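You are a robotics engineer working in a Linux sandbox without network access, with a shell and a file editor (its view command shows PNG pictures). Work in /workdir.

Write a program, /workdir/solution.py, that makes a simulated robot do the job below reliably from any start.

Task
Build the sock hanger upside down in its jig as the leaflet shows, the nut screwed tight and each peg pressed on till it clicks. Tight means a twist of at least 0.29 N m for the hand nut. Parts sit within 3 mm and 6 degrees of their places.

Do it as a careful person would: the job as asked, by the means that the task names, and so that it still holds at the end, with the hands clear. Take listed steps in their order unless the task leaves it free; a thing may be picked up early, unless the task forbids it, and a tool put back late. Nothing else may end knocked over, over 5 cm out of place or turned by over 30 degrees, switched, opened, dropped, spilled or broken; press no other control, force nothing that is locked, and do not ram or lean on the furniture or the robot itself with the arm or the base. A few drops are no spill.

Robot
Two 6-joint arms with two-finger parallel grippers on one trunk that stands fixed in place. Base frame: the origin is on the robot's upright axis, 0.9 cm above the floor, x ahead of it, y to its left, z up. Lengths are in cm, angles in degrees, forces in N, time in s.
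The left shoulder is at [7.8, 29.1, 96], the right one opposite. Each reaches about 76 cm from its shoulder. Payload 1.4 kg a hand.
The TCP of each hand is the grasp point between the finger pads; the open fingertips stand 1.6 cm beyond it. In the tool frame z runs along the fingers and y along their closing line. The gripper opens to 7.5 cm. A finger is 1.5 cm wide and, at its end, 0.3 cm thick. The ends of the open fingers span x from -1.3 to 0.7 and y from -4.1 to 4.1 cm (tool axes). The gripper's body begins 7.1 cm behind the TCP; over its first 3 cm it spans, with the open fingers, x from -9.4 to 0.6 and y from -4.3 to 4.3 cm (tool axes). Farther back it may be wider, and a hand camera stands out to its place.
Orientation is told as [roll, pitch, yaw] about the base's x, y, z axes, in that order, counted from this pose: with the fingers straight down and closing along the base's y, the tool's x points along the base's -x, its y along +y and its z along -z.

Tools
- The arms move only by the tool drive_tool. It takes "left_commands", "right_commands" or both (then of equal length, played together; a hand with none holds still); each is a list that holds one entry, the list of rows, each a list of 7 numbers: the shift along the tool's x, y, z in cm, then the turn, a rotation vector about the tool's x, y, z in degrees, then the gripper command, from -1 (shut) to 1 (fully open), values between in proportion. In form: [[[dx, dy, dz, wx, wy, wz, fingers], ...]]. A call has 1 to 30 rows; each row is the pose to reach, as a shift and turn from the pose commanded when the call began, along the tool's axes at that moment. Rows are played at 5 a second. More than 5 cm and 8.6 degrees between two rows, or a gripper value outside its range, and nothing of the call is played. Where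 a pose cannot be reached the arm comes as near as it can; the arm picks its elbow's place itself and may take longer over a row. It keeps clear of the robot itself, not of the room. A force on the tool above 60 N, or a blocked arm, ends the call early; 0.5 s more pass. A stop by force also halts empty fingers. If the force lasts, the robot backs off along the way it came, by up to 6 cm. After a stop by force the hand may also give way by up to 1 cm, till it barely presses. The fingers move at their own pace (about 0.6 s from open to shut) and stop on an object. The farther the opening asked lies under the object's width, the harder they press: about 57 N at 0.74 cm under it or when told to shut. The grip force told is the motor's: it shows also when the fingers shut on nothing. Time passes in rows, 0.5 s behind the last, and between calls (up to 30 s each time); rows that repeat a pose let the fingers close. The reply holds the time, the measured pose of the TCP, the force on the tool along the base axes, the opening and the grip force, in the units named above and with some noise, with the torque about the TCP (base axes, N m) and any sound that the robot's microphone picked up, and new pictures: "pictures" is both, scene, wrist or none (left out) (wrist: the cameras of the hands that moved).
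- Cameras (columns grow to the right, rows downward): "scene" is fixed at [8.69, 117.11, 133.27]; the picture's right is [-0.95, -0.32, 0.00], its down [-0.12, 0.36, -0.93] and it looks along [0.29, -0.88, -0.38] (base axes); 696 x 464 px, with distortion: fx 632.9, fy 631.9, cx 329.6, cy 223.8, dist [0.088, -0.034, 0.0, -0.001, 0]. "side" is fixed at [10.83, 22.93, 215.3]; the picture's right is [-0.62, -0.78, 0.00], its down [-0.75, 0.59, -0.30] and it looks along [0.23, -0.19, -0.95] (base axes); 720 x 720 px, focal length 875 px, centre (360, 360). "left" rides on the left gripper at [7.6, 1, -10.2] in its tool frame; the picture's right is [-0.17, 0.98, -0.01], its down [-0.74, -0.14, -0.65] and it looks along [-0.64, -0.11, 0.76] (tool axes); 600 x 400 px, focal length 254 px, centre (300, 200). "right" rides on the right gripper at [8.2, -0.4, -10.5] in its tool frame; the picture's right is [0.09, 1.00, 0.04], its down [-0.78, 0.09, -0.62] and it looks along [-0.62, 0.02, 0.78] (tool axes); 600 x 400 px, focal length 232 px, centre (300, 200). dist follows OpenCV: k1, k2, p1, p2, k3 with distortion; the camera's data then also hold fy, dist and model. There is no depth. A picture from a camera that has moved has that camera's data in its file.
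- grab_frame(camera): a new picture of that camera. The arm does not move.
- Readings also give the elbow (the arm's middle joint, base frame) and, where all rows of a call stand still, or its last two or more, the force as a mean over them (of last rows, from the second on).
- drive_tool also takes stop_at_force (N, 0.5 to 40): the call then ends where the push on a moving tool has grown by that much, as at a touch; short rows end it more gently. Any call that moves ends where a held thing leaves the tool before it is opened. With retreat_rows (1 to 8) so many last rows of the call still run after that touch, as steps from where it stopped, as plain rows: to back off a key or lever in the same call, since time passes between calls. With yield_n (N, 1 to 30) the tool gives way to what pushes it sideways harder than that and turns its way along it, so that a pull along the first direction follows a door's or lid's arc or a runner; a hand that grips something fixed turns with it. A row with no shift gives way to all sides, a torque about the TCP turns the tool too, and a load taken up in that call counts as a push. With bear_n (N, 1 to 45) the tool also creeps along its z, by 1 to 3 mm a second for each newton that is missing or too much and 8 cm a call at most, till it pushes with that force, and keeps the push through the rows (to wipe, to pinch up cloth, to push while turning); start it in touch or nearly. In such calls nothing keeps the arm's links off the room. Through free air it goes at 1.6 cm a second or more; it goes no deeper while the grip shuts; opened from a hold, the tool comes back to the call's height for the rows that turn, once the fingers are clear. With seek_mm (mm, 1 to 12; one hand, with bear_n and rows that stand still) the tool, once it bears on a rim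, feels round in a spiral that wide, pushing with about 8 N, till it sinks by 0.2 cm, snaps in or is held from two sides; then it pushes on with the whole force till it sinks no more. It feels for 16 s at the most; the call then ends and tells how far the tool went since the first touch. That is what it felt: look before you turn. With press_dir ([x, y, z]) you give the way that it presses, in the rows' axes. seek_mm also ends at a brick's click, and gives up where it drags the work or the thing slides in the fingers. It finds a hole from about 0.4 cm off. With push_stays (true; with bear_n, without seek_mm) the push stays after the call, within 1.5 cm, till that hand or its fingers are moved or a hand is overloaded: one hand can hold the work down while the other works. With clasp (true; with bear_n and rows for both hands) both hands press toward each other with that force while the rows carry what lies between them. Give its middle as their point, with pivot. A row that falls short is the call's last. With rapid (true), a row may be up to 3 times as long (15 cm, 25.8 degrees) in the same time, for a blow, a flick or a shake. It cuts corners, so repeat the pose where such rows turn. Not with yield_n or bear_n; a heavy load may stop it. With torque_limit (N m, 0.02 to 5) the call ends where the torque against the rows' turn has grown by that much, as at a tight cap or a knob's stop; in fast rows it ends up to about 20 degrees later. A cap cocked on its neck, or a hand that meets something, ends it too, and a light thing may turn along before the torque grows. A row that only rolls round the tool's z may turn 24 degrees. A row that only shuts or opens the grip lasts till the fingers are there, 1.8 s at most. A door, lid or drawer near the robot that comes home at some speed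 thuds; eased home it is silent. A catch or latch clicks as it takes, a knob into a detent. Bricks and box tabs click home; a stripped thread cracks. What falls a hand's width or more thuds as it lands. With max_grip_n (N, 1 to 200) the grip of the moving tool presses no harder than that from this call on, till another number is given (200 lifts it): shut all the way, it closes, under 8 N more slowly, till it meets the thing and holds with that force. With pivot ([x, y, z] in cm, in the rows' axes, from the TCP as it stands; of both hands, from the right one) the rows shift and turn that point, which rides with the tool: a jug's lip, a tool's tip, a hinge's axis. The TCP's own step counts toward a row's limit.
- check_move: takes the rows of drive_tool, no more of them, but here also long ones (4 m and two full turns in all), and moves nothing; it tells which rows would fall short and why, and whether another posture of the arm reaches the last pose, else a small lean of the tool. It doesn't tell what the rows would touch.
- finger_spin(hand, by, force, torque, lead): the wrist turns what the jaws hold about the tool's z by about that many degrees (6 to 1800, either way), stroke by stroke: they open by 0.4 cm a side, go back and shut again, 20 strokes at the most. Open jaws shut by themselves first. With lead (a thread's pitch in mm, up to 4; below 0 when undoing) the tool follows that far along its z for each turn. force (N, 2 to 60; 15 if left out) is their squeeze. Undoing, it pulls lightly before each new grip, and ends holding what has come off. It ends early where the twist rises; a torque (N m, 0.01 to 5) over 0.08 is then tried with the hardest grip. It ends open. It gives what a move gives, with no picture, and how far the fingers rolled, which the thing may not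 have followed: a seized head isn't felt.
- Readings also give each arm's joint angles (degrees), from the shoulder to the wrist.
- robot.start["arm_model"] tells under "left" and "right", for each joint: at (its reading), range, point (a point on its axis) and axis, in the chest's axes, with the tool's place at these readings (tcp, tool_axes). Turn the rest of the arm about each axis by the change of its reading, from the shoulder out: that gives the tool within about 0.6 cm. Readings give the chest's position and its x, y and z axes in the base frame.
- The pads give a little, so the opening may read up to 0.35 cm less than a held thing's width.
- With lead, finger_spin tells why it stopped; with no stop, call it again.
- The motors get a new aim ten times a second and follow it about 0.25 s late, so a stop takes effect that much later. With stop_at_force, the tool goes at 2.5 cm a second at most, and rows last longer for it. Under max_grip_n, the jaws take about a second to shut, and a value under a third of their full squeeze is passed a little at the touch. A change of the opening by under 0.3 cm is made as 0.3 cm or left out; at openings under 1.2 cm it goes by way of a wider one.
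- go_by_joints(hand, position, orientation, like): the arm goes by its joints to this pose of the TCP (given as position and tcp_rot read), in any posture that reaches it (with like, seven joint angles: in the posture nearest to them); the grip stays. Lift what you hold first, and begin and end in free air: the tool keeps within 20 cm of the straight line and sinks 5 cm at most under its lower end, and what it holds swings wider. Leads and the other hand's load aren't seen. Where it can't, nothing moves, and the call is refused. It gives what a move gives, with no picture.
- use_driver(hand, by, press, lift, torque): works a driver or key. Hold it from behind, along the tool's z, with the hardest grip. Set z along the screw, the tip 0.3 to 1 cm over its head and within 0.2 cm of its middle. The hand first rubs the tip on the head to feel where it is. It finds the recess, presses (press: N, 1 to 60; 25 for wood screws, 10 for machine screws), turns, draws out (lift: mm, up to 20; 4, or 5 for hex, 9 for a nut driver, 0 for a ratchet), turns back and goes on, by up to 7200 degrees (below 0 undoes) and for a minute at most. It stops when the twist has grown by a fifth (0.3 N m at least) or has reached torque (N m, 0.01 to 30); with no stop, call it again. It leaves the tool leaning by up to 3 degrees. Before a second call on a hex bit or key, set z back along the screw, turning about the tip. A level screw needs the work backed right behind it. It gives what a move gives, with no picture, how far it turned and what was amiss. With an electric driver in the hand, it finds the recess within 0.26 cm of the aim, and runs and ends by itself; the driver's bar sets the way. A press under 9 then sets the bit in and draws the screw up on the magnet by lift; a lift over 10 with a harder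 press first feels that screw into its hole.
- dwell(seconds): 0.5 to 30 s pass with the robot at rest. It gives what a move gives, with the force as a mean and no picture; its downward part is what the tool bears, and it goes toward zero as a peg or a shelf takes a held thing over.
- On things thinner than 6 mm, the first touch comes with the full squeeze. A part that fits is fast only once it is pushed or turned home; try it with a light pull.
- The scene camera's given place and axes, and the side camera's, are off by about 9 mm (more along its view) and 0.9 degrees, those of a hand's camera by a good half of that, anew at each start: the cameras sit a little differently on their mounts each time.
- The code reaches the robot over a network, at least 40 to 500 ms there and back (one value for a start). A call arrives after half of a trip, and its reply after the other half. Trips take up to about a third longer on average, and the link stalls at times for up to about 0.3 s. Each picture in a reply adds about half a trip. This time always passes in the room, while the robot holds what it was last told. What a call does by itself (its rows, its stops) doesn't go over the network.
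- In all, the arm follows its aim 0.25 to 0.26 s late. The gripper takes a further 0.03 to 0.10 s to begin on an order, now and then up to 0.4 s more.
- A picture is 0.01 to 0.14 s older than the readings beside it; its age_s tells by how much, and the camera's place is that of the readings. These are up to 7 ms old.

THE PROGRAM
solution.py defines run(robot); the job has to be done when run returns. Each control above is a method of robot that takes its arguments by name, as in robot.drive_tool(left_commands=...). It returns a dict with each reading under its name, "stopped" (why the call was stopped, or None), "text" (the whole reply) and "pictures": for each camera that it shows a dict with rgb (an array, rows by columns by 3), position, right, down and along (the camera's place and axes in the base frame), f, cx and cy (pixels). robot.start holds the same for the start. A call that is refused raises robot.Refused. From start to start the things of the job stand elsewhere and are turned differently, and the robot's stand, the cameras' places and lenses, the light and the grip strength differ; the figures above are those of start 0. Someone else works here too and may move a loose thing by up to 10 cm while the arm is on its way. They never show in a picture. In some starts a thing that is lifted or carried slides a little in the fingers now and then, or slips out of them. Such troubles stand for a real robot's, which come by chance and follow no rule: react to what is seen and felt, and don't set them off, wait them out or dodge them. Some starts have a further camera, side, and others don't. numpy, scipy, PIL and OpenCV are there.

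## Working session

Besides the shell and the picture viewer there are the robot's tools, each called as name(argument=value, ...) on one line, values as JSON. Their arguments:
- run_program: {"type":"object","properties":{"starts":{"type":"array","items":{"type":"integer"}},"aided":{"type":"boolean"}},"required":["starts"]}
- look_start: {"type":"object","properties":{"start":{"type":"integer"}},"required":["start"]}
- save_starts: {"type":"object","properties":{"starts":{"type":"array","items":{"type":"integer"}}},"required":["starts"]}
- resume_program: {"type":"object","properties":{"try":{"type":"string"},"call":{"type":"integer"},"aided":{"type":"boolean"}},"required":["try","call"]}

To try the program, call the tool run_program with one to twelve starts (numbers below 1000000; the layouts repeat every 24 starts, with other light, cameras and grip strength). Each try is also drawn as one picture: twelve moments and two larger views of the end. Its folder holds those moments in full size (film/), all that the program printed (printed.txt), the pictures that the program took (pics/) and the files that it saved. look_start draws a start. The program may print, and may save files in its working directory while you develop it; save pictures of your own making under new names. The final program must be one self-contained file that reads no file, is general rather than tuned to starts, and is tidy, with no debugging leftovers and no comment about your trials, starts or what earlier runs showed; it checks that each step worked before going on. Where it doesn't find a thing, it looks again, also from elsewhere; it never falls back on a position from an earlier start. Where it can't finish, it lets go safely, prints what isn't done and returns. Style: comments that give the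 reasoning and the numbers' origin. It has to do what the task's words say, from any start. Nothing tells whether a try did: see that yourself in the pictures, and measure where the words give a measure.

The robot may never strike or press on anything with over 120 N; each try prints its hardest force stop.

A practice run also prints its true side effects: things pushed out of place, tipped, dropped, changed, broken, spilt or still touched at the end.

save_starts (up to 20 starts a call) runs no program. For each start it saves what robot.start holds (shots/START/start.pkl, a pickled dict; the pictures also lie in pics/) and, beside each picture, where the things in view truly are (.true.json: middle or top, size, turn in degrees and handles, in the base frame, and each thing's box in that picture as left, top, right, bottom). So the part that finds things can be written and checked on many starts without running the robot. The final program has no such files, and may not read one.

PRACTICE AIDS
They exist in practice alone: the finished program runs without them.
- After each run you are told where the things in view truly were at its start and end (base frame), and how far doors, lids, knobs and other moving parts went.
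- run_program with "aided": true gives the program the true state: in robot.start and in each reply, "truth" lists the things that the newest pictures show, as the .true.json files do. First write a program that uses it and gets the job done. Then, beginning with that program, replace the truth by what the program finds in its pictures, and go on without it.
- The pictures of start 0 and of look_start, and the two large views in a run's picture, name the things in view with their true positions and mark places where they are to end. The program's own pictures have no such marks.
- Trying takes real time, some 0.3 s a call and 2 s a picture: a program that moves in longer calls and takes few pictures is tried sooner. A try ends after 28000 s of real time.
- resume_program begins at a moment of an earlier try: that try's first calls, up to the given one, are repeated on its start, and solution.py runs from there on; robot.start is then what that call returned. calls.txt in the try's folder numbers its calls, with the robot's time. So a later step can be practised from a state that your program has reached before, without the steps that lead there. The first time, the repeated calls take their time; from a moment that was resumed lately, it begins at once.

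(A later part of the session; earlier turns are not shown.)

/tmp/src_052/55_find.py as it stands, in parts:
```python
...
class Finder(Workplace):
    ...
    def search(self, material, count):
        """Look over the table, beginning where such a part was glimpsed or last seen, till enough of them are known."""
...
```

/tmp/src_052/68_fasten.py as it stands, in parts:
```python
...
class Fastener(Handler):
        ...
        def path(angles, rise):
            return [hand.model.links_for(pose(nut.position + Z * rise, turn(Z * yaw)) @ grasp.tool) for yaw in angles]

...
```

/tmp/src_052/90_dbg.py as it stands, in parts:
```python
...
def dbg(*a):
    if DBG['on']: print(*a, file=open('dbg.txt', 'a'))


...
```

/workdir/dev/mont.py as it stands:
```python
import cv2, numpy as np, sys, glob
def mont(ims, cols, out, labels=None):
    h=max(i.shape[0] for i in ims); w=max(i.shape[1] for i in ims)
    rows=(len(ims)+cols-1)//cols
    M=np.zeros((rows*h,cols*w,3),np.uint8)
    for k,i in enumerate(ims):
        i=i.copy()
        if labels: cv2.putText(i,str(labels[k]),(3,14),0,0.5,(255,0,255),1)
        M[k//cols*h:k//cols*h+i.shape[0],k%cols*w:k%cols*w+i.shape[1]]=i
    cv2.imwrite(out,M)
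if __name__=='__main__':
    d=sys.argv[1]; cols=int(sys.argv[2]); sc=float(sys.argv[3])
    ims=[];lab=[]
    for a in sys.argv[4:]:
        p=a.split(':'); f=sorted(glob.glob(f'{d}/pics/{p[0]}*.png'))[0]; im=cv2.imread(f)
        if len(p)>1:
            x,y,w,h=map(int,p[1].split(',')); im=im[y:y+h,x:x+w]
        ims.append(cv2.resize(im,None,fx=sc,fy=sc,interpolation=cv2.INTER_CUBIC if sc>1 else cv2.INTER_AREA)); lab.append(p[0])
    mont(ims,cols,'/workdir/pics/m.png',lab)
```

```bash
cd /workdir && cat > dev/t_tilt.py <<'EOF'
import glob,re,collections
A=collections.defaultdict(list)
for f in sorted(glob.glob('/workdir/runs/0[45]*/dbg.txt')):
    if int(f.split('/')[3][:3])<45: continue
    snap=False
    for l in open(f):
        if l.startswith('PICK'): kind,mat=l.split()[1:3]; snap=False; lab=re.search(r'\(.*?\)',l)[0]; hist=[]; mode='plug'
        if l.startswith('PRESS'): mode='press'; lab=re.search(r'\(.*?\)',l)[0]
        if l.startswith('  press ') and 'True' in l: snap=True
        m=re.search(r'tilt (\d+)/(\d+)',l)
        if m and kind=='peg':
            hist.append(l.split()[0][:2]+m[1]+'/'+m[2])
            if l.startswith('  CONFIRM'):
                A['snapped' if snap else 'loose',mat].append(int(m[1]))
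                if snap and int(m[1])>3: print(f.split('/')[3],mat,lab,*hist[-5:])
            if l.startswith('  aside'):
                A['regripped',mat].append(int(m[1]))
                if int(m[1])>3: print(f.split('/')[3],'PRESS',mat,lab,*hist[-5:])
for k,v in sorted(A.items()): print(k,sorted(collections.Counter(v).items()))
EOF
python dev/t_tilt.py; cat src/25_kit.py | head -50; ls runs/052_start83 runs/052_start83/pics | tail -8
```

```text
045_start39 PRESS yellow (0, 1.5, 0, 12) si1/2 pr1/2 CO1/0 at1/0 as5/0
045_start39 PRESS blue (0, 1.5, 0, 12) si1/1 pr1/0 CO1/0 at1/0 as4/0
045_start43 yellow (3.7, -0.42, 180, 44) li94/94 ho2/1 la5/4 si5/4 CO4/0
045_start43 blue (2.85, -0.47, 180, 12) li92/93 ho1/1 la4/4 si5/3 CO4/0
046_start39 PRESS yellow (0, 1.5, 0, 12) si3/4 pr2/3 CO2/0 at2/1 as4/1
046_start39 PRESS yellow (0, 1.5, 0, 12) si3/3 pr2/2 CO2/0 at2/1 as4/1
046_start48 PRESS red (0, 1.5, 0, 24) si3/3 pr3/3 CO4/0 at4/1 as4/1
046_start49 PRESS yellow (0, 1.5, 0, 12) si5/5 pr5/5 CO5/0 at5/4 as5/4
046_start49 PRESS blue (0, 1.5, 0, 12) si3/4 pr3/4 CO3/0 at3/1 as4/1
046_start51 PRESS yellow (0, 1.5, 0, 12) si0/1 pr0/1 CO1/0 at1/0 as4/0
046_start51 PRESS red (0, 1.5, 0, 12) si0/2 pr1/2 CO1/0 at1/0 as5/0
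047_start39 PRESS red (0, 1.5, 0, 12) si2/2 pr2/3 CO2/0 at2/0 as4/0
048_start39 PRESS yellow (0, 1.5, 0, 12) si2/2 pr2/2 CO2/0 at2/1 as4/1
048_start39 PRESS blue (0, 1.5, 0, 12) si1/1 pr1/1 CO1/0 at1/1 as4/1
048_start54 PRESS yellow (0, 1.5, 0, 24) si5/5 pr5/6 CO5/0 at5/6 as7/6
048_start55 PRESS yellow (0, 1.5, 0, 34) si1/3 pr1/3 CO1/0 at1/1 as10/1
048_start55 PRESS yellow (0, 1.5, 0, 34) at1/1 as10/1 CO6/1 at6/4 as5/4
048_start56 yellow (2.85, -0.47, 180, 44) li93/93 ho2/2 la3/3 si5/5 CO4/0
049_start60 PRESS red (0, 1.5, 0, 24) si2/1 pr2/2 CO2/0 at2/1 as7/1
049_start62 yellow (2.85, -0.47, 0, -24) li93/92 ho2/2 la3/2 si4/2 CO5/0
049_start66 yellow (2.85, -0.47, 180, 44) pu6/5 ho4/4 la4/4 si4/4 CO4/0
049_start66 PRESS blue (0, 1.5, 0, 42) si1/2 pr1/2 CO1/0 at1/0 as4/0
049_start66 PRESS blue (0, 1.5, 0, 12) si5/5 pr3/3 CO0/0 at0/1 as6/1
049_start66 PRESS blue (0, 1.5, 0, 12) CO5/0 CO5/0 CO5/0 at5/1 as5/1
051_start61 yellow (2.85, -0.47, 0, -12) un4/2 pu4/2 la5/2 si5/3 CO5/0
051_start62 PRESS yellow (0, 1.5, 0, 12) si1/0 pr1/0 CO1/0 at1/1 as4/1
052_start76 PRESS yellow (0, 1.5, 0, 12) si1/1 pr1/1 CO1/0 at1/0 as4/0
052_start76 PRESS blue (0, 1.5, 0, 12) si2/1 pr2/2 CO2/0 at2/1 as4/1
052_start76 PRESS blue (0, 1.5, 0, 12) pr4/4 CO4/0 CO4/0 at4/4 as6/4
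052_start78 blue (2.85, -0.47, 180, 44) li93/93 ho1/1 la4/4 si6/5 CO4/0
052_start79 blue (2.85, -0.47, 180, 24) li92/92 ho1/1 la3/2 si4/3 CO4/0
052_start83 PRESS yellow (0, 1.5, 0, 12) si2/3 pr2/2 CO2/0 at2/1 as5/1
052_start83 PRESS yellow (0, 1.5, 0, 12) si4/2 pr4/2 CO4/0 at4/1 as5/1
052_start83 PRESS red (0, 1.5, 0, 12) si2/1 pr2/1 CO2/0 at2/1 as7/1
052_start84 PRESS yellow (0, 1.5, 0, 34) si2/2 pr7/3 CO7/0 at7/8 as8/8
052_start84 PRESS yellow (0, 1.5, 0, 12) si3/2 pr3/3 CO4/0 at4/3 as5/3
052_start84 PRESS yellow (0, 1.5, 0, 12) pr4/4 CO5/0 CO5/0 at5/5 as7/5
052_start84 PRESS red (0, 1.5, 0, 24) si3/2 pr4/3 CO6/0 at6/1 as7/1
('loose', 'blue') [(0, 19), (1, 39), (2, 32), (3, 8), (4, 3), (5, 3)]
('loose', 'red') [(0, 2), (1, 7), (2, 9), (3, 1), (4, 1), (6, 1)]
('loose', 'yellow') [(0, 12), (1, 55), (2, 32), (3, 5), (4, 3), (5, 4), (6, 1), (7, 1)]
('regripped', 'blue') [(0, 3), (1, 25), (2, 22), (3, 12), (4, 5), (5, 1), (6, 2)]
('regripped', 'red') [(0, 1), (1, 4), (2, 3), (3, 3), (4, 2), (5, 1), (7, 3)]
('regripped', 'yellow') [(0, 7), (1, 34), (2, 19), (3, 8), (4, 6), (5, 6), (7, 2), (8, 1), (10, 1)]
('snapped', 'blue') [(0, 15), (1, 40), (2, 24), (3, 5), (4, 3)]
('snapped', 'red') [(0, 2), (1, 13), (2, 5), (3, 2)]
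('snapped', 'yellow') [(0, 13), (1, 34), (2, 24), (3, 8), (4, 3), (5, 2)]
# ---------------------------------------------------------------------------
# The kit. Its dimensions were measured in close pictures from many sides, at
# the size at which a hanger arm is 14.4 cm long; the estimator finds the size
# of the kit at hand. Each part has its origin in the middle of its foot and z
# upward, as it will sit in the hanger.
# ---------------------------------------------------------------------------

PLATE = 0.8  # thickness of the jig's base and of the pin board
DECK = 7.6  # height of the jig's posts and of the hub's plate, on which the arms lie
PIN_RADIUS, PIN_HEIGHT, SCREW_HEIGHT = 2.86, 1.05, 3.1  # on the hub
ARM_HALF_WIDTH, ARM_HEIGHT, ARM_HOLE, ARM_STUDS = 0.75, 1.07, -6.065, {"yellow": -0.765, "blue": 5.98}
DISC_RADIUS, DISC_HEIGHT = 2.76, 0.8
NUT_RADIUS, NUT_HEIGHT = 1.31, 1.54
PEG_RADIUS, PEG_LENGTH = 0.805, 5.33
STUD_RADIUS, STUD_HEIGHT = 0.27, 0.91
LEAFLET_LEAN = 29
TABLE_GUESS = 74.0  # a usual table; it only starts the search, and the cameras find the true height


def stud(foot, x=0.0, y=0.0, height=STUD_HEIGHT, radius=STUD_RADIUS):
    return lathe([(radius, foot), (radius, foot + height)], x, y, 12)


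PEG_JAW = ([(0.46, 1.27), (0.74, 1.27), (0.57, 3.08), (0.21, 3.08)],
           [(0, 3.08), (0.57, 3.08), (0.635, 4.2), (0.32, PEG_LENGTH), (0, 4.98)])
SHAPES = {
    "jig": Shape([solid @ turn(Z * 45).T for solid in (box(-12.97, 12.97, -12.97, 12.97, 0, PLATE),
                                                       box(-3.81, 3.81, -3.81, 3.81, PLATE, 7.05))]
                 + four_times(box(9.7, 15.39, -1.1, 1.1, PLATE, DECK)), 0.6),
    "hub": Shape([lathe([(4.63, -0.39), (4.63, 0)], sides=64), lathe([(0.86, 0), (0.86, ARM_HEIGHT)]),
                  stud(ARM_HEIGHT, height=SCREW_HEIGHT - ARM_HEIGHT, radius=0.36)]
                 + four_times(stud(0, PIN_RADIUS, height=PIN_HEIGHT))
                 + four_times(box(1.95, 4.42, 0.845, 1.1, 0, 0.62)) + four_times(box(1.95, 4.42, -1.1, -0.845, 0, 0.62)),
                 0.27),
    "board": Shape([box(-8.15, 8.15, -8.15, 8.15, 0, PLATE)]
                   + [stud(PLATE, x, y, 0.7, 0.245) for x in (-5.48, 0, 5.48) for y in (-5.48, 0, 5.48)], 0.47),
    "leaflet": Shape([box(0, 0.3, -21, 21, 0, 30) @ turn(Y * LEAFLET_LEAN).T], 1.0),
    "arm": Shape([box(-7.2, 7.2, -ARM_HALF_WIDTH, ARM_HALF_WIDTH, 0, ARM_HEIGHT)]
                 + [stud(ARM_HEIGHT, x) for x in ARM_STUDS.values()], 0.27, [circle(0.34, ARM_HEIGHT, ARM_HOLE, sides=12)]),
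    "disc": Shape([lathe([(DISC_RADIUS, 0), (DISC_RADIUS, DISC_HEIGHT)], sides=48)], 0.27,
                  [circle(0.41, DISC_HEIGHT, sides=12)]),
    "nut": Shape([lathe([(NUT_RADIUS, 0), (NUT_RADIUS, 1.3), (1.17, NUT_HEIGHT)]), stud(NUT_HEIGHT)], 0.19),
    "peg": Shape([lathe([(PEG_RADIUS, 0), (PEG_RADIUS, 1.27)])]
                 + [slab([(side * x, z) for x, z in outline], 0.578) for side in (1, -1) for outline in PEG_JAW], 0.17),
}
SHAPES["standing peg"] = SHAPES["peg"]  # on its socket, a peg is handled like the nut
PARTS = ("arm", "disc", "nut", "peg", "standing peg")
CLOUDS = {kind: SHAPES[kind].cloud(0.5) for kind in PARTS}

# The robot's own shapes, measured the same way. A finger's origin lies on its pad, level with the TCP.
986_right.json
986_right.png
993_right.json
993_right.png
996_right.json
996_right.png
997_right.json
997_right.png
```

```bash
cd /workdir && python - <<'EOF'
import sys,glob,cv2,re; sys.path.insert(0,'dev')
from mont import mont
ims=[];lab=[]
for s in (83,84):
    fs=sorted(glob.glob(f'runs/052_start{s}/pics/*.png'),key=lambda p:int(re.search(r'(\d+)_\w+\.png',p)[1]))[-2:]
    for f in fs: ims.append(cv2.imread(f)); lab.append(f[9:])
mont(ims,2,'pics/m.png',lab)
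EOF
```

```text
(no output)
```

View /workdir/pics/m.png

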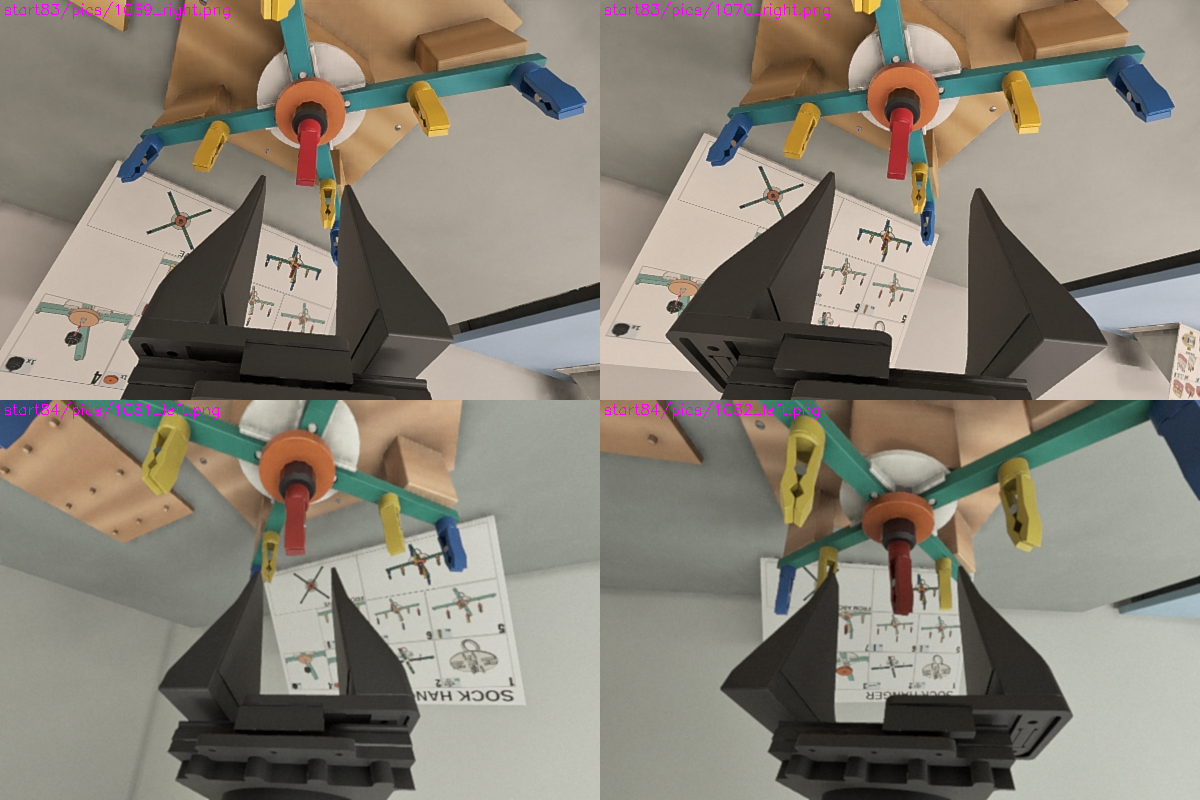

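```bash
cd /workdir; wc -l src/*; cat src/68_fasten.py
```

```text
   144 src/10_geom.py
   105 src/20_shape.py
    64 src/25_kit.py
   276 src/30_vision.py
   180 src/35_estimator.py
   317 src/40_hand.py
   154 src/50_cell.py
   383 src/55_find.py
   263 src/60_plan.py
   153 src/62_rake.py
   318 src/65_handling.py
   186 src/68_fasten.py
   235 src/70_job.py
   102 src/90_dbg.py
  2880 total

# ---------------------------------------------------------------------------
# Fastening: the nut's thread and the pegs' snaps
# ---------------------------------------------------------------------------

class Fastener(Handler):
    # In N cm: what the task asks, and what is aimed at, since the reading scatters. Once the nut is down, a step
    # of 14 degrees adds 10 to 30, and the thread bears over 140.
    ASKED, TIGHT = 29, 62
    tight_fit = True  # of the pegs, till one has snapped home under a light push

    def grips_on(self, seat, low, high, width):
        """The ways to grip a round part on its seat: a hand, a grasp, and its longest clockwise run of yaws."""
        grips, middle = [], seat.pose(self.scale)[:3, 3]
        for tilt, hand in itertools.product((0, 12, 24, 34, 42, 49, 56), self.hands):
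            if grips and tilt > max(grips[0][1].tilt, 42):  # leaning farther than needed weakens the push
                break
            grasp, runs = Grasp(0, low, high, 0, tilt, width, 0), [[]]
            for yaw in range(180, -180, -7):
                tool = pose(middle, turn(Z * yaw)) @ grasp.tool
                links = hand.model.links_for(np.array([tool, nudged(tool, Z * 4.5)]))
                if joint_room(links).min() > 4 and self.cost_at(hand, links[0], width + SPARE, self.obstacles(hand, seat.part)) < 3:
                    runs[-1].append(yaw)
                else:
                    runs.append([])
            if any(runs):
                grips.append((hand, grasp, max(runs, key=len)))
        if not grips:
            raise Setback(f"no hand reaches the {seat.part.kind}")
        return grips

    def watch(self, hand, seat):
        """See how far down a part on its seat has come; tells whether it showed."""
        self.estimator.loosen(seat.part, doubt((0.02, 0.02, 0.15), 0.2))
        self.rattle(3)
        return self.look(hand, [self.jig, self.hub, seat.base, seat.part])[-1]

    def tighten(self, seat):
        """Screw the nut down stroke by stroke. The tool has to lean to reach it, so it swings about the screw."""
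        nut = seat.part
        hand, grasp, yaws = max(self.grips_on(seat, 0.4, 1.3, 2 * NUT_RADIUS), key=lambda grip: len(grip[2]) - 8 * grip[1].cost)
        opening = grasp.width * self.scale + 1.5 * SPARE
        dbg("TIGHTEN", hand.side, grasp.label, yaws[0], yaws[-1])  #DBG

        def path(angles, rise):
            return [hand.model.links_for(pose(nut.position + Z * rise, turn(Z * yaw)) @ grasp.tool) for yaw in angles]

        self.travel(hand, path(yaws, 3.5)[0], opening, picture=True)
        # The wrist feels this share of the twist, on top of what it reads at each step while the nut runs freely.
        share, idle, strains = math.cos(grasp.tilt * RAD), np.full(len(yaws[2::2]), 15.0), []
        for _ in range(11 * 360 // (7 * len(yaws))):  # the thread is about eight turns long
            self.watch(hand, seat)
            dbg("  stroke", self.miss(nut, seat), truth_of(nut, self.scale))  #DBG
            tool = pose(nut.position, turn(Z * yaws[0])) @ grasp.tool
            hand.settle(tool, within=0.16)
            self.shut(hand, nut, grasp, tool)
            felt = hand.wring(path(yaws[2::2], -0.1), idle + share * self.TIGHT)
            hand.grip(opening)
            strains += [twist for twist in (felt - idle) / share if twist > self.ASKED]
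            idle = np.fmin(idle, felt + 3)
            # Slippery pads slide round the nut before the aim is reached: a dozen steps above what is asked will do.
            if len(strains) > 12 or max(strains, default=0) > self.TIGHT:
                for arm in (part for part in self.hanger if part.kind == "arm"):  # the disc drags them round, up to the ribs
                    self.estimator.loosen_together([arm], apply(arm.pose, self.hole(arm)), doubt(0.03, (0.2, 0.2, 1)))
                hand.move(nudged(hand.model.pose, Z * 3.5), picture=True)
                self.watch(hand, seat)
                dbg("  TIGHT", self.miss(nut, seat), truth_of(nut, self.scale), np.round(strains))  #DBG
                return self.miss(nut, seat)[2] < 0.4
            hand.follow(path(yaws[2 * np.isfinite(felt).sum()::-1], 0.2), picture=True)
        return False

    def click(self, hand, peg, leans=(0,)):
        """Press a peg that stands on its stud, harder each time, till it snaps home; tells whether it did."""
        joints, start, foot = hand.model.joints, hand.model.pose, peg.position
        # Push fits take up to 38 N, and about four fifths of the commanded force get past the joints' friction.
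        pushes = [(force, hand.strongest_push(foot, force, leans)) for force in np.geomspace(9, 50, 16)]
        with contextlib.suppress(Setback):
            for force, offset in pushes:
                if hand.heard_snap:
                    self.tight_fit = force > 24
                if offset is None or hand.heard_snap or hand.strayed or norm((hand.model.pose - start)[:3, 3]) > 3.5:
                    break
                hand.play([joints + offset])
                hand.strayed = force > 14 and hand.reply[hand.side + "_force"][2] < force / 2  # the robot has dropped the command
                dbg("  press %.0f" % force, hand.reply[hand.side + "_force"], (hand.model.pose - start)[:3, 3], hand.heard_snap)  #DBG
        return hand.heard_snap

    def drag(self, leg):
        """How far the held peg has drawn its stud along, if the hanger shows tipped and turned that way."""
        peg, base = leg.part, leg.seat.base
        to_base, to_stud = carried(base.position, self.hub.position), carried(peg.position, base.position)[:3]
        play = to_base @ doubt((0.1, 0.1, 0.5), (2, 2, 4)) @ to_base.T
        guess = play @ to_stud.T @ np.linalg.solve(to_stud @ play @ to_stud.T + 0.2**2 * np.eye(3), self.miss(peg, leg.seat) - Z * 0.5)
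        fit = self.fit(leg.hand, leg.hand.picture(), base, play, guess)
        dbg("  drag", to_stud @ fit.change[:6], "%.2f" % fit.support)  #DBG
        return to_stud @ fit.change[:6] * (fit.support > 0.7)

    def clings(self, leg):
        """Whether the held peg stays on its stud when it is lifted a little and drawn aside, with about 4 N.

        The hub's seat is 8 mm deep, so the hanger can't come far along; the soft arm gives way instead.
        """
        hand, peg = leg.hand, leg.part
        hand.relax()
        hand.lift(peg.position, 0.65)
        step = np.eye(6)[0] * 1.6 / norm((peg.position - MOUNT[hand.side])[:2]) / RAD
        step = min(step, -step, key=lambda step: self.cost_at(hand, hand.model.links + step, hand.gap, self.obstacles(hand)))
        for _ in range(2):  # one that stands as high as the stud's top may be held there by friction: draw again
            hand.jog(step)
            miss = self.sight(leg) - self.drag(leg)
            dbg("  pull", miss, truth_of(peg, self.scale), "BASE", truth_of(leg.seat.base, self.scale))  #DBG
            if norm(miss[:2]) > 0.7 or not 0.8 < miss[2] < 2:
                break
        return norm(miss[:2]) < 0.7 and miss[2] < 2

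    def plug(self, leg):
        """Get the held peg onto its stud and press it; tells whether it has clicked.

        The socket grips the stud at once, the harder the deeper, and short of the click it stands 3 to 7 mm high.
        A loose fit shows that it has found the stud by giving way to 8 N, a tight one only to the full push,
        or by not lifting off.
        """
        hand, peg, landed = leg.hand, leg.part, None
        hand.heard_snap = False

        def sunk(miss, low, high):
            return norm(miss[:2]) < 0.5 and low < miss[2] < high

        def pressed(low, high):
            dbg("  sink", self.miss(peg, leg.seat), truth_of(peg, self.scale))  #DBG
            if self.click(hand, peg):
                return True
            hand.relax()
            miss = self.sight(leg)
            dbg("  pressed" if sunk(miss, low, high) else "  unpressed", miss, truth_of(peg, self.scale))  #DBG
            return sunk(miss, low, high)

        def stuck():
            if hand.heard_snap or not self.clings(leg):
                return hand.heard_snap
            hand.move(landed, free=False)
            self.rattle(5)
            return True

        try:
            for level, top in self.landings(leg, 0.14):
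                landed = hand.model.pose
                promising = level + 0.1 if self.tight_fit else max(top, level) - 0.15
                found = not hand.heard_snap and level > -0.25 and sunk(self.push(leg, 8, 2.5), -0.25, promising)
                if found and pressed(top - STUD_HEIGHT * self.scale + 0.28, max(top - 0.4, level - 0.25)):
                    break
                if stuck() and pressed(-0.25, top - 0.1):
                    break
        except Setback:
            if landed is None or not stuck():  # or else the hanger would be carried off
                raise
            self.click(hand, peg)
        return hand.heard_snap

    def press_home(self, seat):
        """A level tool presses with only 20 N; for more, grip the peg anew from above, with the fingertips on its socket."""
        peg = seat.part
        hand, grasp, yaws = min(self.grips_on(seat, 1.5, 4.2, 2 * PEG_RADIUS), key=lambda grip: grip[1].cost + 1 / len(grip[2]))
        yaw, opening = yaws[len(yaws) // 2], grasp.width * self.scale + 2 * SPARE
        dbg("PRESS", hand.side, grasp.label, yaws[0], yaws[-1])  #DBG

        def tool(rise):  # a loose peg may lean on its stud
            return pose(peg.position, turn(swing(Z, peg.pose[:3, 2])) @ turn(Z * yaw)) @ pose(Z * rise) @ grasp.tool

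        self.travel(hand, hand.model.links_for(tool(5.5)), opening, picture=True)
        self.watch(hand, seat)
        hand.settle(tool(4.5), within=0.3)
        hand.settle(tool(0), within=0.16)
        self.shut(hand, peg, grasp, tool(0))
        aside = self.miss(peg, seat) * (1, 1, 0)
        dbg("  aside", aside, truth_of(peg, self.scale), "BASE", truth_of(seat.base, self.scale))  #DBG
        if angle_between(peg.pose[:3, 2], Z) > 4 or norm(aside) > 0.15:  # set it upright and over the stud's middle
            peg.frame = pose(peg.position - aside, turn(swing(peg.pose[:3, 2], Z)) @ peg.pose[:3, :3])
            hand.move(tool(0), free=False)
            hand.settle(tool(0), within=0.12)
        hand.heard_snap = False
        seat.fast = self.click(hand, peg, range(0, 25, 3))
        hand.relax()
        hand.grip(opening)
        hand.move(nudged(hand.model.pose, Z * 5.5), picture=True)
        return self.watch(hand, seat) and norm(self.miss(peg, seat)) < 0.15 or hand.heard_snap
```

```bash
cd /workdir; cat src/65_handling.py
```

```text
# ---------------------------------------------------------------------------
# Handling: picking a part up, laying it down, and getting it onto its pin
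# ---------------------------------------------------------------------------

# How far the pin, screw or stud that a part goes onto stands above the part's seat.
PIN_TOPS = {"arm": PIN_HEIGHT, "disc": SCREW_HEIGHT - ARM_HEIGHT, "nut": SCREW_HEIGHT - ARM_HEIGHT - DISC_HEIGHT,
            "peg": STUD_HEIGHT}


class Handler(Finder):
    hanger_seen = True

    @property
    def hanger(self):
        return [thing for thing in self.things if thing.mounted]

    def hole(self, part):
        """The mouth of a part's hole, in its own frame."""
        return X * ARM_HOLE * self.scale * (part.kind == "arm")

    def pick(self, leg):
        hand, part, grasp = leg.hand, leg.part, leg.grasp
        dbg("PICK", part.kind, part.material, hand.side, grasp.label, leg.skew, part.position, "cost %.1f" % leg.cost, "seat" if leg.seat else "relay")  #DBG

        approach, span, _ = grasp.askew(part.kind, *leg.skew)

        def tool(rise):
            return nudged(bearing(part) @ approach, Z * rise)

        def expect(planned):
            moved = inverse(planned) @ tool(0)
            if part not in self.things or norm(moved[:3, 3]) > 1.2 or norm(turn_of(moved[:3, :3])) > 15:
                raise Setback(f"the {part.kind} is not where it was")

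        planned = tool(0)
        self.travel(hand, hand.model.links_for(tool(3.5)), span * self.scale + SPARE, picture=True)
        picture = hand.picture()
        self.track(hand, picture, hand.fingers, 30)
        self.scan(hand, picture)
        for _ in range(3):
            expect(planned)
            hand.settle(tool(1.5), within=0.35)
            self.estimator.loosen(part, doubt((0.1, 0.1, 0.02), 1))
            self.look(hand, [part])
            if norm((hand.model.pose - tool(0))[:2, 3]) < 0.35:
                break
            if part.kind == "arm":  # its sides fit anywhere along its length, and then either way round
                self.review(hand, hand.picture(), part)
        else:
            raise Setback(f"the hand does not get over the {part.kind}")
        try:
            if leg.skew[1] or hand.model.links[2] < -42 and part.kind != "arm":
                self.scoop(hand, part, grasp, tool(0))
            else:
                hand.move(tool(0))
                hand.settle(tool(0), within=0.12)
                self.shut(hand, part, grasp, tool(0))
        except Setback:
            self.lose(part)  # it wasn't there, or it has been pushed: it has to be found anew
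            raise
        self.take(hand, part, grasp)
        hand.move(nudged(hand.model.pose, Z * 3.5), picture=True)
        self.check_hold(hand)
        dbg("  lifted gap", hand.gap, truth_of(part, self.scale))  #DBG

    def scoop(self, hand, part, grasp, tool):
        """Shut the fingers with their tips bearing lightly on the floor: for a leaning grip, or a stretched, unsteady arm."""
        hand.follow([hand.model.links_for(tool), hand.model.links_for(nudged(tool, -Z * 0.6)) + hand.push_offset(tool[:3, 3], -Z * 2)])
        dbg("    scoop err", hand.model.pose[:3, 3] - tool[:3, 3])  #DBG
        for opening in np.arange(hand.gap - 1, grasp.width, -1.2):
            hand.grip(opening)
        dbg("    scoop err", hand.model.pose[:3, 3] - tool[:3, 3])  #DBG
        self.shut(hand, part, grasp, hand.model.pose)

    def shut(self, hand, part, grasp, tool):
        """Shut the fingers on a part, if they have got to their pose, and check that it is between them."""
        dbg("    at grasp err", hand.model.pose[:3, 3] - tool[:3, 3], truth_of(part, self.scale))  #DBG
        if norm((hand.model.pose - tool)[:3, 3]) > 0.55:
            raise Setback(f"the fingers do not get around the {part.kind}")
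        hand.grip(0)
        narrower = 0.3 if part.kind == "arm" else 0.75  # an arm that has fallen on its side is 4 mm narrower
        if not max(0.2, grasp.width * self.scale - narrower) < hand.gap < grasp.width * self.scale + 0.3:
            dbg("  gap", hand.gap)  #DBG
            hand.grip(max(hand.gap, grasp.width * self.scale) + SPARE)
            raise Setback(f"the fingers have missed the {part.kind}")

    def take(self, hand, part, grasp):
        """From now on the part rides with the hand, squared up and centred between its fingers."""
        pinch, hand.source = grasp.pinch[:3, 3], bearing(part)
        frame = inverse(hand.model.pose) @ part.pose @ pose(pinch)
        frame = nudged(frame, -Y * frame[1, 3], swing(frame[:3, :3] @ (frame[1, :3] * grasp.square), Y))
        part.frame, part.holder, part.mounted, hand.held = frame @ pose(-pinch), hand.model, False, part
        self.estimator.put(part, doubt((0.15, 0.07, 0.15), (2, 4, 2)))

    def check_hold(self, hand):
        """Find the held part in the fingers anew: it may have slid, or slipped out."""
        part, picture = hand.held, hand.picture()
        if hand.gap < 0.2:
            raise Setback(f"the {part.kind} is not in the fingers")
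        if "peg" in part.kind and hand.gap < 3:  # the pads have rolled it till its sides or its jaws' backs lie flat on them
            along = part.frame[:3, 2]
            side = unit(np.cross(Y, along))
            frames = [pose(part.frame[:3, 3], np.array([x, np.cross(along, x), along]).T) for x in (side, np.cross(along, side))]
            merits = []
            for part.frame in frames:
                merits.append(self.fit(hand, picture, part).merit)
            part.frame = frames[np.argmax(merits)]
        slides = [((slide, 0.02, slide), (0.5, 2 + 10 * slide, 0.5)) for slide in (0.05, 0.3, 0.8)]
        fits = [self.fit(hand, picture, part, doubt(*slide, hand.model.pose[:3, :3])) for slide in slides]
        merits = [fit.merit + fit.cross_merit - 0.03 * fit.surprise**2 * (part.kind == "peg") for fit in fits]
        best = np.argmax(np.subtract(merits, (0, 0.1, 0.3)))  # long slides are rare
        self.estimator.loosen(part, doubt(*slides[best]))
        # Glare may take half of its edges, shade its ends, and the hub may hide nearly all of it.
        if not self.track(hand, picture, part, support=0.35 + 0.1 * (best + (part.kind != "arm"))) and fits[0].outline > 70:
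            raise Setback(f"the {part.kind} sits oddly in the fingers")

    def let_go(self, hand, seat=None):
        """Take the push off, open the fingers and rise clear; the part stays where it is, or settles on its seat."""
        part = hand.held
        hand.relax()
        part.frame, part.holder, hand.held = part.pose, None, None
        self.estimator.put(part, doubt(0.2, 3))
        if seat:
            goal = seat.pose(self.scale)
            axes = goal[:3, :3] if part.kind == "arm" else turn(swing(part.pose[:3, 2], Z)) @ part.pose[:3, :3]
            # A nut that is not yet screwed on, or a peg that has not clicked, stands about 6 mm high.
            part.frame, part.mounted, seat.part = pose(goal[:3, 3] + Z * 0.6 * (not seat.fast), axes), True, part
            slack = doubt((0.05, 0.05, 0.05 if seat.fast else 0.3), (0.5, 0.5, 5 if part.kind == "peg" else 1))
            self.estimator.put(part, slack, seat.base)
        hand.grip(hand.gap + SPARE)
        hand.move(nudged(hand.model.pose, Z * 3.5), picture=True)

    def lay_down(self, hand, tool):
        """Put the held part down with the tool at this pose, after a look that the spot is still free."""
        part = hand.held
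        self.travel(hand, hand.model.links_for(nudged(tool, Z * 3.5)), picture=True)
        self.scan(hand, hand.picture())
        if self.heights(apply(tool @ part.frame, CLOUDS[part.kind] * self.scale), PARTS).any():
            raise Setback("something lies on the spot")
        tool = self.grounded(hand, tool)
        for depth in (0.5, 1.3):  # feel for the table: the soft arm presses with some newtons
            hand.move(nudged(tool, -Z * depth), pace=0.2, free=False)
            dbg("  felt", (hand.model.pose - tool)[:3, 3], hand.reply[hand.side + "_force"])  #DBG
            if (hand.model.pose - tool)[2, 3] > -0.25:
                break
        if abs((hand.model.pose - tool)[2, 3]) > 1:
            self.planner.shunned.append(self.middle(part))
            raise Setback(f"the {part.kind} does not come to rest on the table")
        self.let_go(hand)
        middle = self.middle(part)
        part.frame, slack = self.resting(part.kind, middle, heading(part.pose[:3, 2 if part.kind == "peg" else 0]), part)
        self.estimator.put(part, slack, self.jig)
        part.trust = 0.5
        if part not in self.scan(hand, hand.picture()):  # it may cling to a pad; opening wide shakes it off
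            dbg("  UNSEEN after laying", truth_of(part, self.scale))  #DBG
            clear = (gap for gap in (hand.OPEN, 6, 4.5) if self.cost_at(hand, hand.model.links, gap, self.obstacles(hand)) < CLASH)
            hand.grip(max(next(clear, 0), hand.gap), picture=True)
            self.scan(hand, hand.picture())
        dbg("  laid", part in self.things, truth_of(part, self.scale))  #DBG

    def stroke(self, part, stroke):
        """Slide a part along, with the tip bearing lightly on the floor, and find it anew; gives it, or None."""
        (_, hand, tool, shift, _), before, count = stroke, self.middle(part), len(self.loose(part.material))
        way = hand, heading(shift) // 45
        self.planner.mistrust[way] += 1  # it stays only if the stroke fails
        self.travel(hand, hand.model.links_for(nudged(tool, Z * 3.5)), 0, picture=True)
        if hand.held:
            frame = hand.held.frame
            self.check_hold(hand)
            if norm(hand.held.frame[:3, 0] - frame[:3, 0]) > 0.05:  # the stick has slid: the stroke has to be planned anew
                self.planner.mistrust[way] -= 1
                return part
        self.scan(hand, hand.picture())
        if part not in self.things or norm(self.middle(part) - before) > 1.2:
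            raise Setback(f"the {part.kind} is not where it was")
        tool = nudged(tool, self.middle(part) - before)
        hand.settle(nudged(tool, Z * 1.8), within=0.25)
        press = hand.push_offset(before, -Z * 2)
        path = [hand.model.links_for(nudged(tool, shift * share)) for share in np.linspace(0, 1, int(2 * norm(shift)))]
        hand.follow(path[:1] + [links + press for links in path], free=False)
        hand.move(nudged(tool, shift - unit(shift) * 0.4 + Z * 3.5), picture=True)
        dbg("  RAKED", shift, truth_of(part, self.scale), "yaw before %.0f" % heading(part.pose[:3, 2 * (part.kind == "peg")]), hand.model.links.round())  #DBG
        part.frame = nudged(part.frame, shift / 2)
        self.lose(part)
        others = self.loose(part.material)
        self.scan(hand, hand.picture())
        self.gather(part.material, count)
        part = next((new for new in self.loose(part.material) if new not in others), None)
        self.planner.mistrust[way] -= bool(part and norm(self.middle(part) - before) > 1)
        return part

    def over_seat(self, leg, rise):
        """The tool's pose that holds the part upright, this high over its seat."""
        goal = leg.seat.pose(self.scale)
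        if leg.part.kind != "arm":  # a round part goes on at the heading that was planned for the tool
            axes = (leg.end @ leg.part.frame)[:3, :3]
            goal = pose(goal[:3, 3], turn(swing(axes[:, 2], goal[:3, 2])) @ axes)
        return nudged(goal, Z * rise) @ inverse(leg.part.frame)

    def miss(self, part, seat):
        return apply(part.pose, self.hole(part)) - apply(seat.pose(self.scale), self.hole(part))

    def rattle(self, amount):
        """The hanger sits loosely in its jig, so it may have shifted as a whole."""
        self.estimator.loosen_together(self.hanger, self.hub.position, amount**2 * doubt((0.02, 0.02, 0.01), (0.05, 0.05, 0.3)))

    def catch_up(self, hand, arm):
        """If an arm doesn't show where it was, see whether the hanger has turned: the jig leaves it 5 degrees either way."""
        picture, link = hand.picture(), carried(arm.position, self.hub.position)
        if self.fit(hand, picture, arm).support < 0.6:
            play = doubt(0.05, (0.1, 0.1, 3))
            fits = [self.fit(hand, picture, arm, link @ play @ link.T, link[:, 5] * yaw) for yaw in range(-8, 9, 2)]
            best = max(fits, key=lambda fit: fit.merit)
            dbg("  CATCH UP", "%.2f %.0f" % (best.support, best.outline), best.change)  #DBG
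            if best.support > 0.8 and best.outline > 100:
                self.estimator.loosen_together(self.hanger, self.hub.position, play)
                self.estimator.believe(hand.model, best, 3)

    def sight(self, leg):
        """How far the held part's hole is from its seat, by one picture of both."""
        hand, part, base = leg.hand, leg.part, leg.seat.base
        self.estimator.loosen(part, doubt((0.03, 0.02, 0.03), (0.3, 0.7, 0.3)))
        self.estimator.loosen(base, doubt((0.01, 0.01, 0.005), (0.03, 0.03, 0.1)))
        self.rattle(1)
        picture = hand.picture()
        if not self.track(hand, picture, part, 1):
            self.check_hold(hand)
        self.hanger_seen = any([self.track(hand, picture, thing, 1 if thing is base else 5, 0.45 if thing is self.hub else 0.6)
                                for thing in self.hanger])
        return self.miss(part, leg.seat)

    def landings(self, leg, catch):
        """Set the held part down on its pin, again and again; the hole finds the pin from as far off as catch.

        After each landing near the pin, this gives the part's height over its seat, and the height of the pin's top.
        Resting there, the part's height is known, so one picture tells the miss in both level directions. Each
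        landing that fails rules out a spot, so the aim moves on.
        """
        hand, part = leg.hand, leg.part
        top = PIN_TOPS[part.kind] * self.scale
        self.travel(hand, hand.model.links_for(self.over_seat(leg, top + 2.2)), picture=True)
        self.check_hold(hand)
        self.look(hand, [self.jig])
        self.rattle(2)
        if leg.seat.base.kind == "arm":
            self.catch_up(hand, leg.seat.base)
        self.sight(leg)
        spots = level_grid((0, 0), 0.6, 0.025).reshape(-1, 3)[:, :2]
        untried, aim, slide, levels, bias = np.ones(len(spots)), np.zeros(2), np.zeros(2), [], np.zeros(3)
        for _ in range(6):
            for _ in range(3):
                hand.move(nudged(self.over_seat(leg, top + 0.6), bias), picture=True)
                miss = self.sight(leg)
                dbg("  hover", miss, truth_of(part, self.scale))  #DBG
                if norm((miss - bias)[:2]) < 0.4 and top - 0.3 < miss[2] < top + 1.2:
                    break
            if miss[2] < top - 0.3:  # it doesn't come up, so the pin holds it, wherever the pictures have put that
                self.rattle(10)
                return
            for _ in range(6):
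                hole = apply(part.frame, self.hole(part))
                target = apply(leg.seat.pose(self.scale), self.hole(part)) + bias + (*(aim - slide), top)
                hand.line_up(hole, target, catch / 2)
                hand.land(hole, target)
                miss = self.push(leg, 2, 2)
                dbg("  land", miss, "want", bias + (*aim, top), truth_of(part, self.scale))  #DBG
                if norm(miss[:2]) < 0.5:
                    yield miss[2], top + bias[2]
                if norm(miss[:2]) > 0.7 or not -0.4 < miss[2] - top < 0.8:
                    break
                ray = unit(target - hand.model.camera[:3, 3])
                spread = 0.2**2 * np.outer(ray, ray) + np.diag([0.05, 0.05, 0.08])**2  # a picture tells little of range
                gain = spread[2] / spread[2, 2]
                levels.append(miss[2] - top)
                landed = (miss - gain * levels[-1])[:2]
                slide = np.clip(slide + 0.4 * (landed - aim), -0.2, 0.2)
                bias, spread = gain * max(np.median(levels[-4:]), -0.05), (spread - np.outer(gain, spread[2]))[:2, :2]
                for spot, share in ((landed, 0.8), (aim, 0.25)):
                    untried *= 1 - share * ramp(norm(spots - spot), 1.4 * catch, 0.6 * catch)
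                chance = untried * np.exp(-np.sqrt((spots @ np.linalg.inv(spread) * spots).sum(1)))
                aim = spots[ndimage.gaussian_filter(chance.reshape(49, 49), 26 * catch).argmax()]
                if angle_between(part.pose[:3, 2], Z) > 3.5 or norm((self.miss(part, leg.seat) - miss)[:2]) > 0.6:
                    break
            short = top + 1 - self.miss(part, leg.seat)[2]
            if short > 0:
                hand.move(nudged(hand.model.pose, Z * short))
        raise Setback(f"the {part.kind} did not find its pin")

    def push(self, leg, force, shaking, depth=0.4, rub=0):
        """Push the held part down lightly; gives its miss after that."""
        leg.hand.sink(apply(leg.part.frame, self.hole(leg.part)), force, depth, shaking, rub)
        return self.sight(leg)

    def thread(self, leg):
        """Get the held part's hole over its pin, which leaves about a millimetre of room: it is on once it has sunk by 2 mm."""
        for level, top in self.landings(leg, 0.065):
            miss = self.push(leg, 3, 2.5) if 0.06 < top - level < 0.3 else self.miss(leg.part, leg.seat)
            if miss[2] != level: dbg("  sink", miss, truth_of(leg.part, self.scale))  #DBG
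            if max(top, level) - miss[2] > 0.22 and norm(miss[:2]) < 0.5 and (leg.part.kind == "nut" or self.lower(leg)):
                return

    def lower(self, leg):
        """Slide an arm or the disc down its pin; tells whether the pin holds it.

        An arm that rests on the hub's ribs is rubbed across till it drops between them.
        """
        miss = self.miss(leg.part, leg.seat)
        for rub in (2.5, 3.5, 4.5, 5, 6):
            if miss[2] < 0.35 or norm(miss[:2]) > 0.6:
                break
            miss = self.push(leg, 1.5, 2, min(miss[2], 0.8), rub * (leg.part.kind == "arm"))
            dbg("  lower", self.miss(leg.part, leg.seat), truth_of(leg.part, self.scale))  #DBG
        if miss[2] > 0.9 and norm(miss[:2]) < 0.6:
            raise Setback(f"the {leg.part.kind} does not go down")
        return norm(miss[:2]) < 0.6
```

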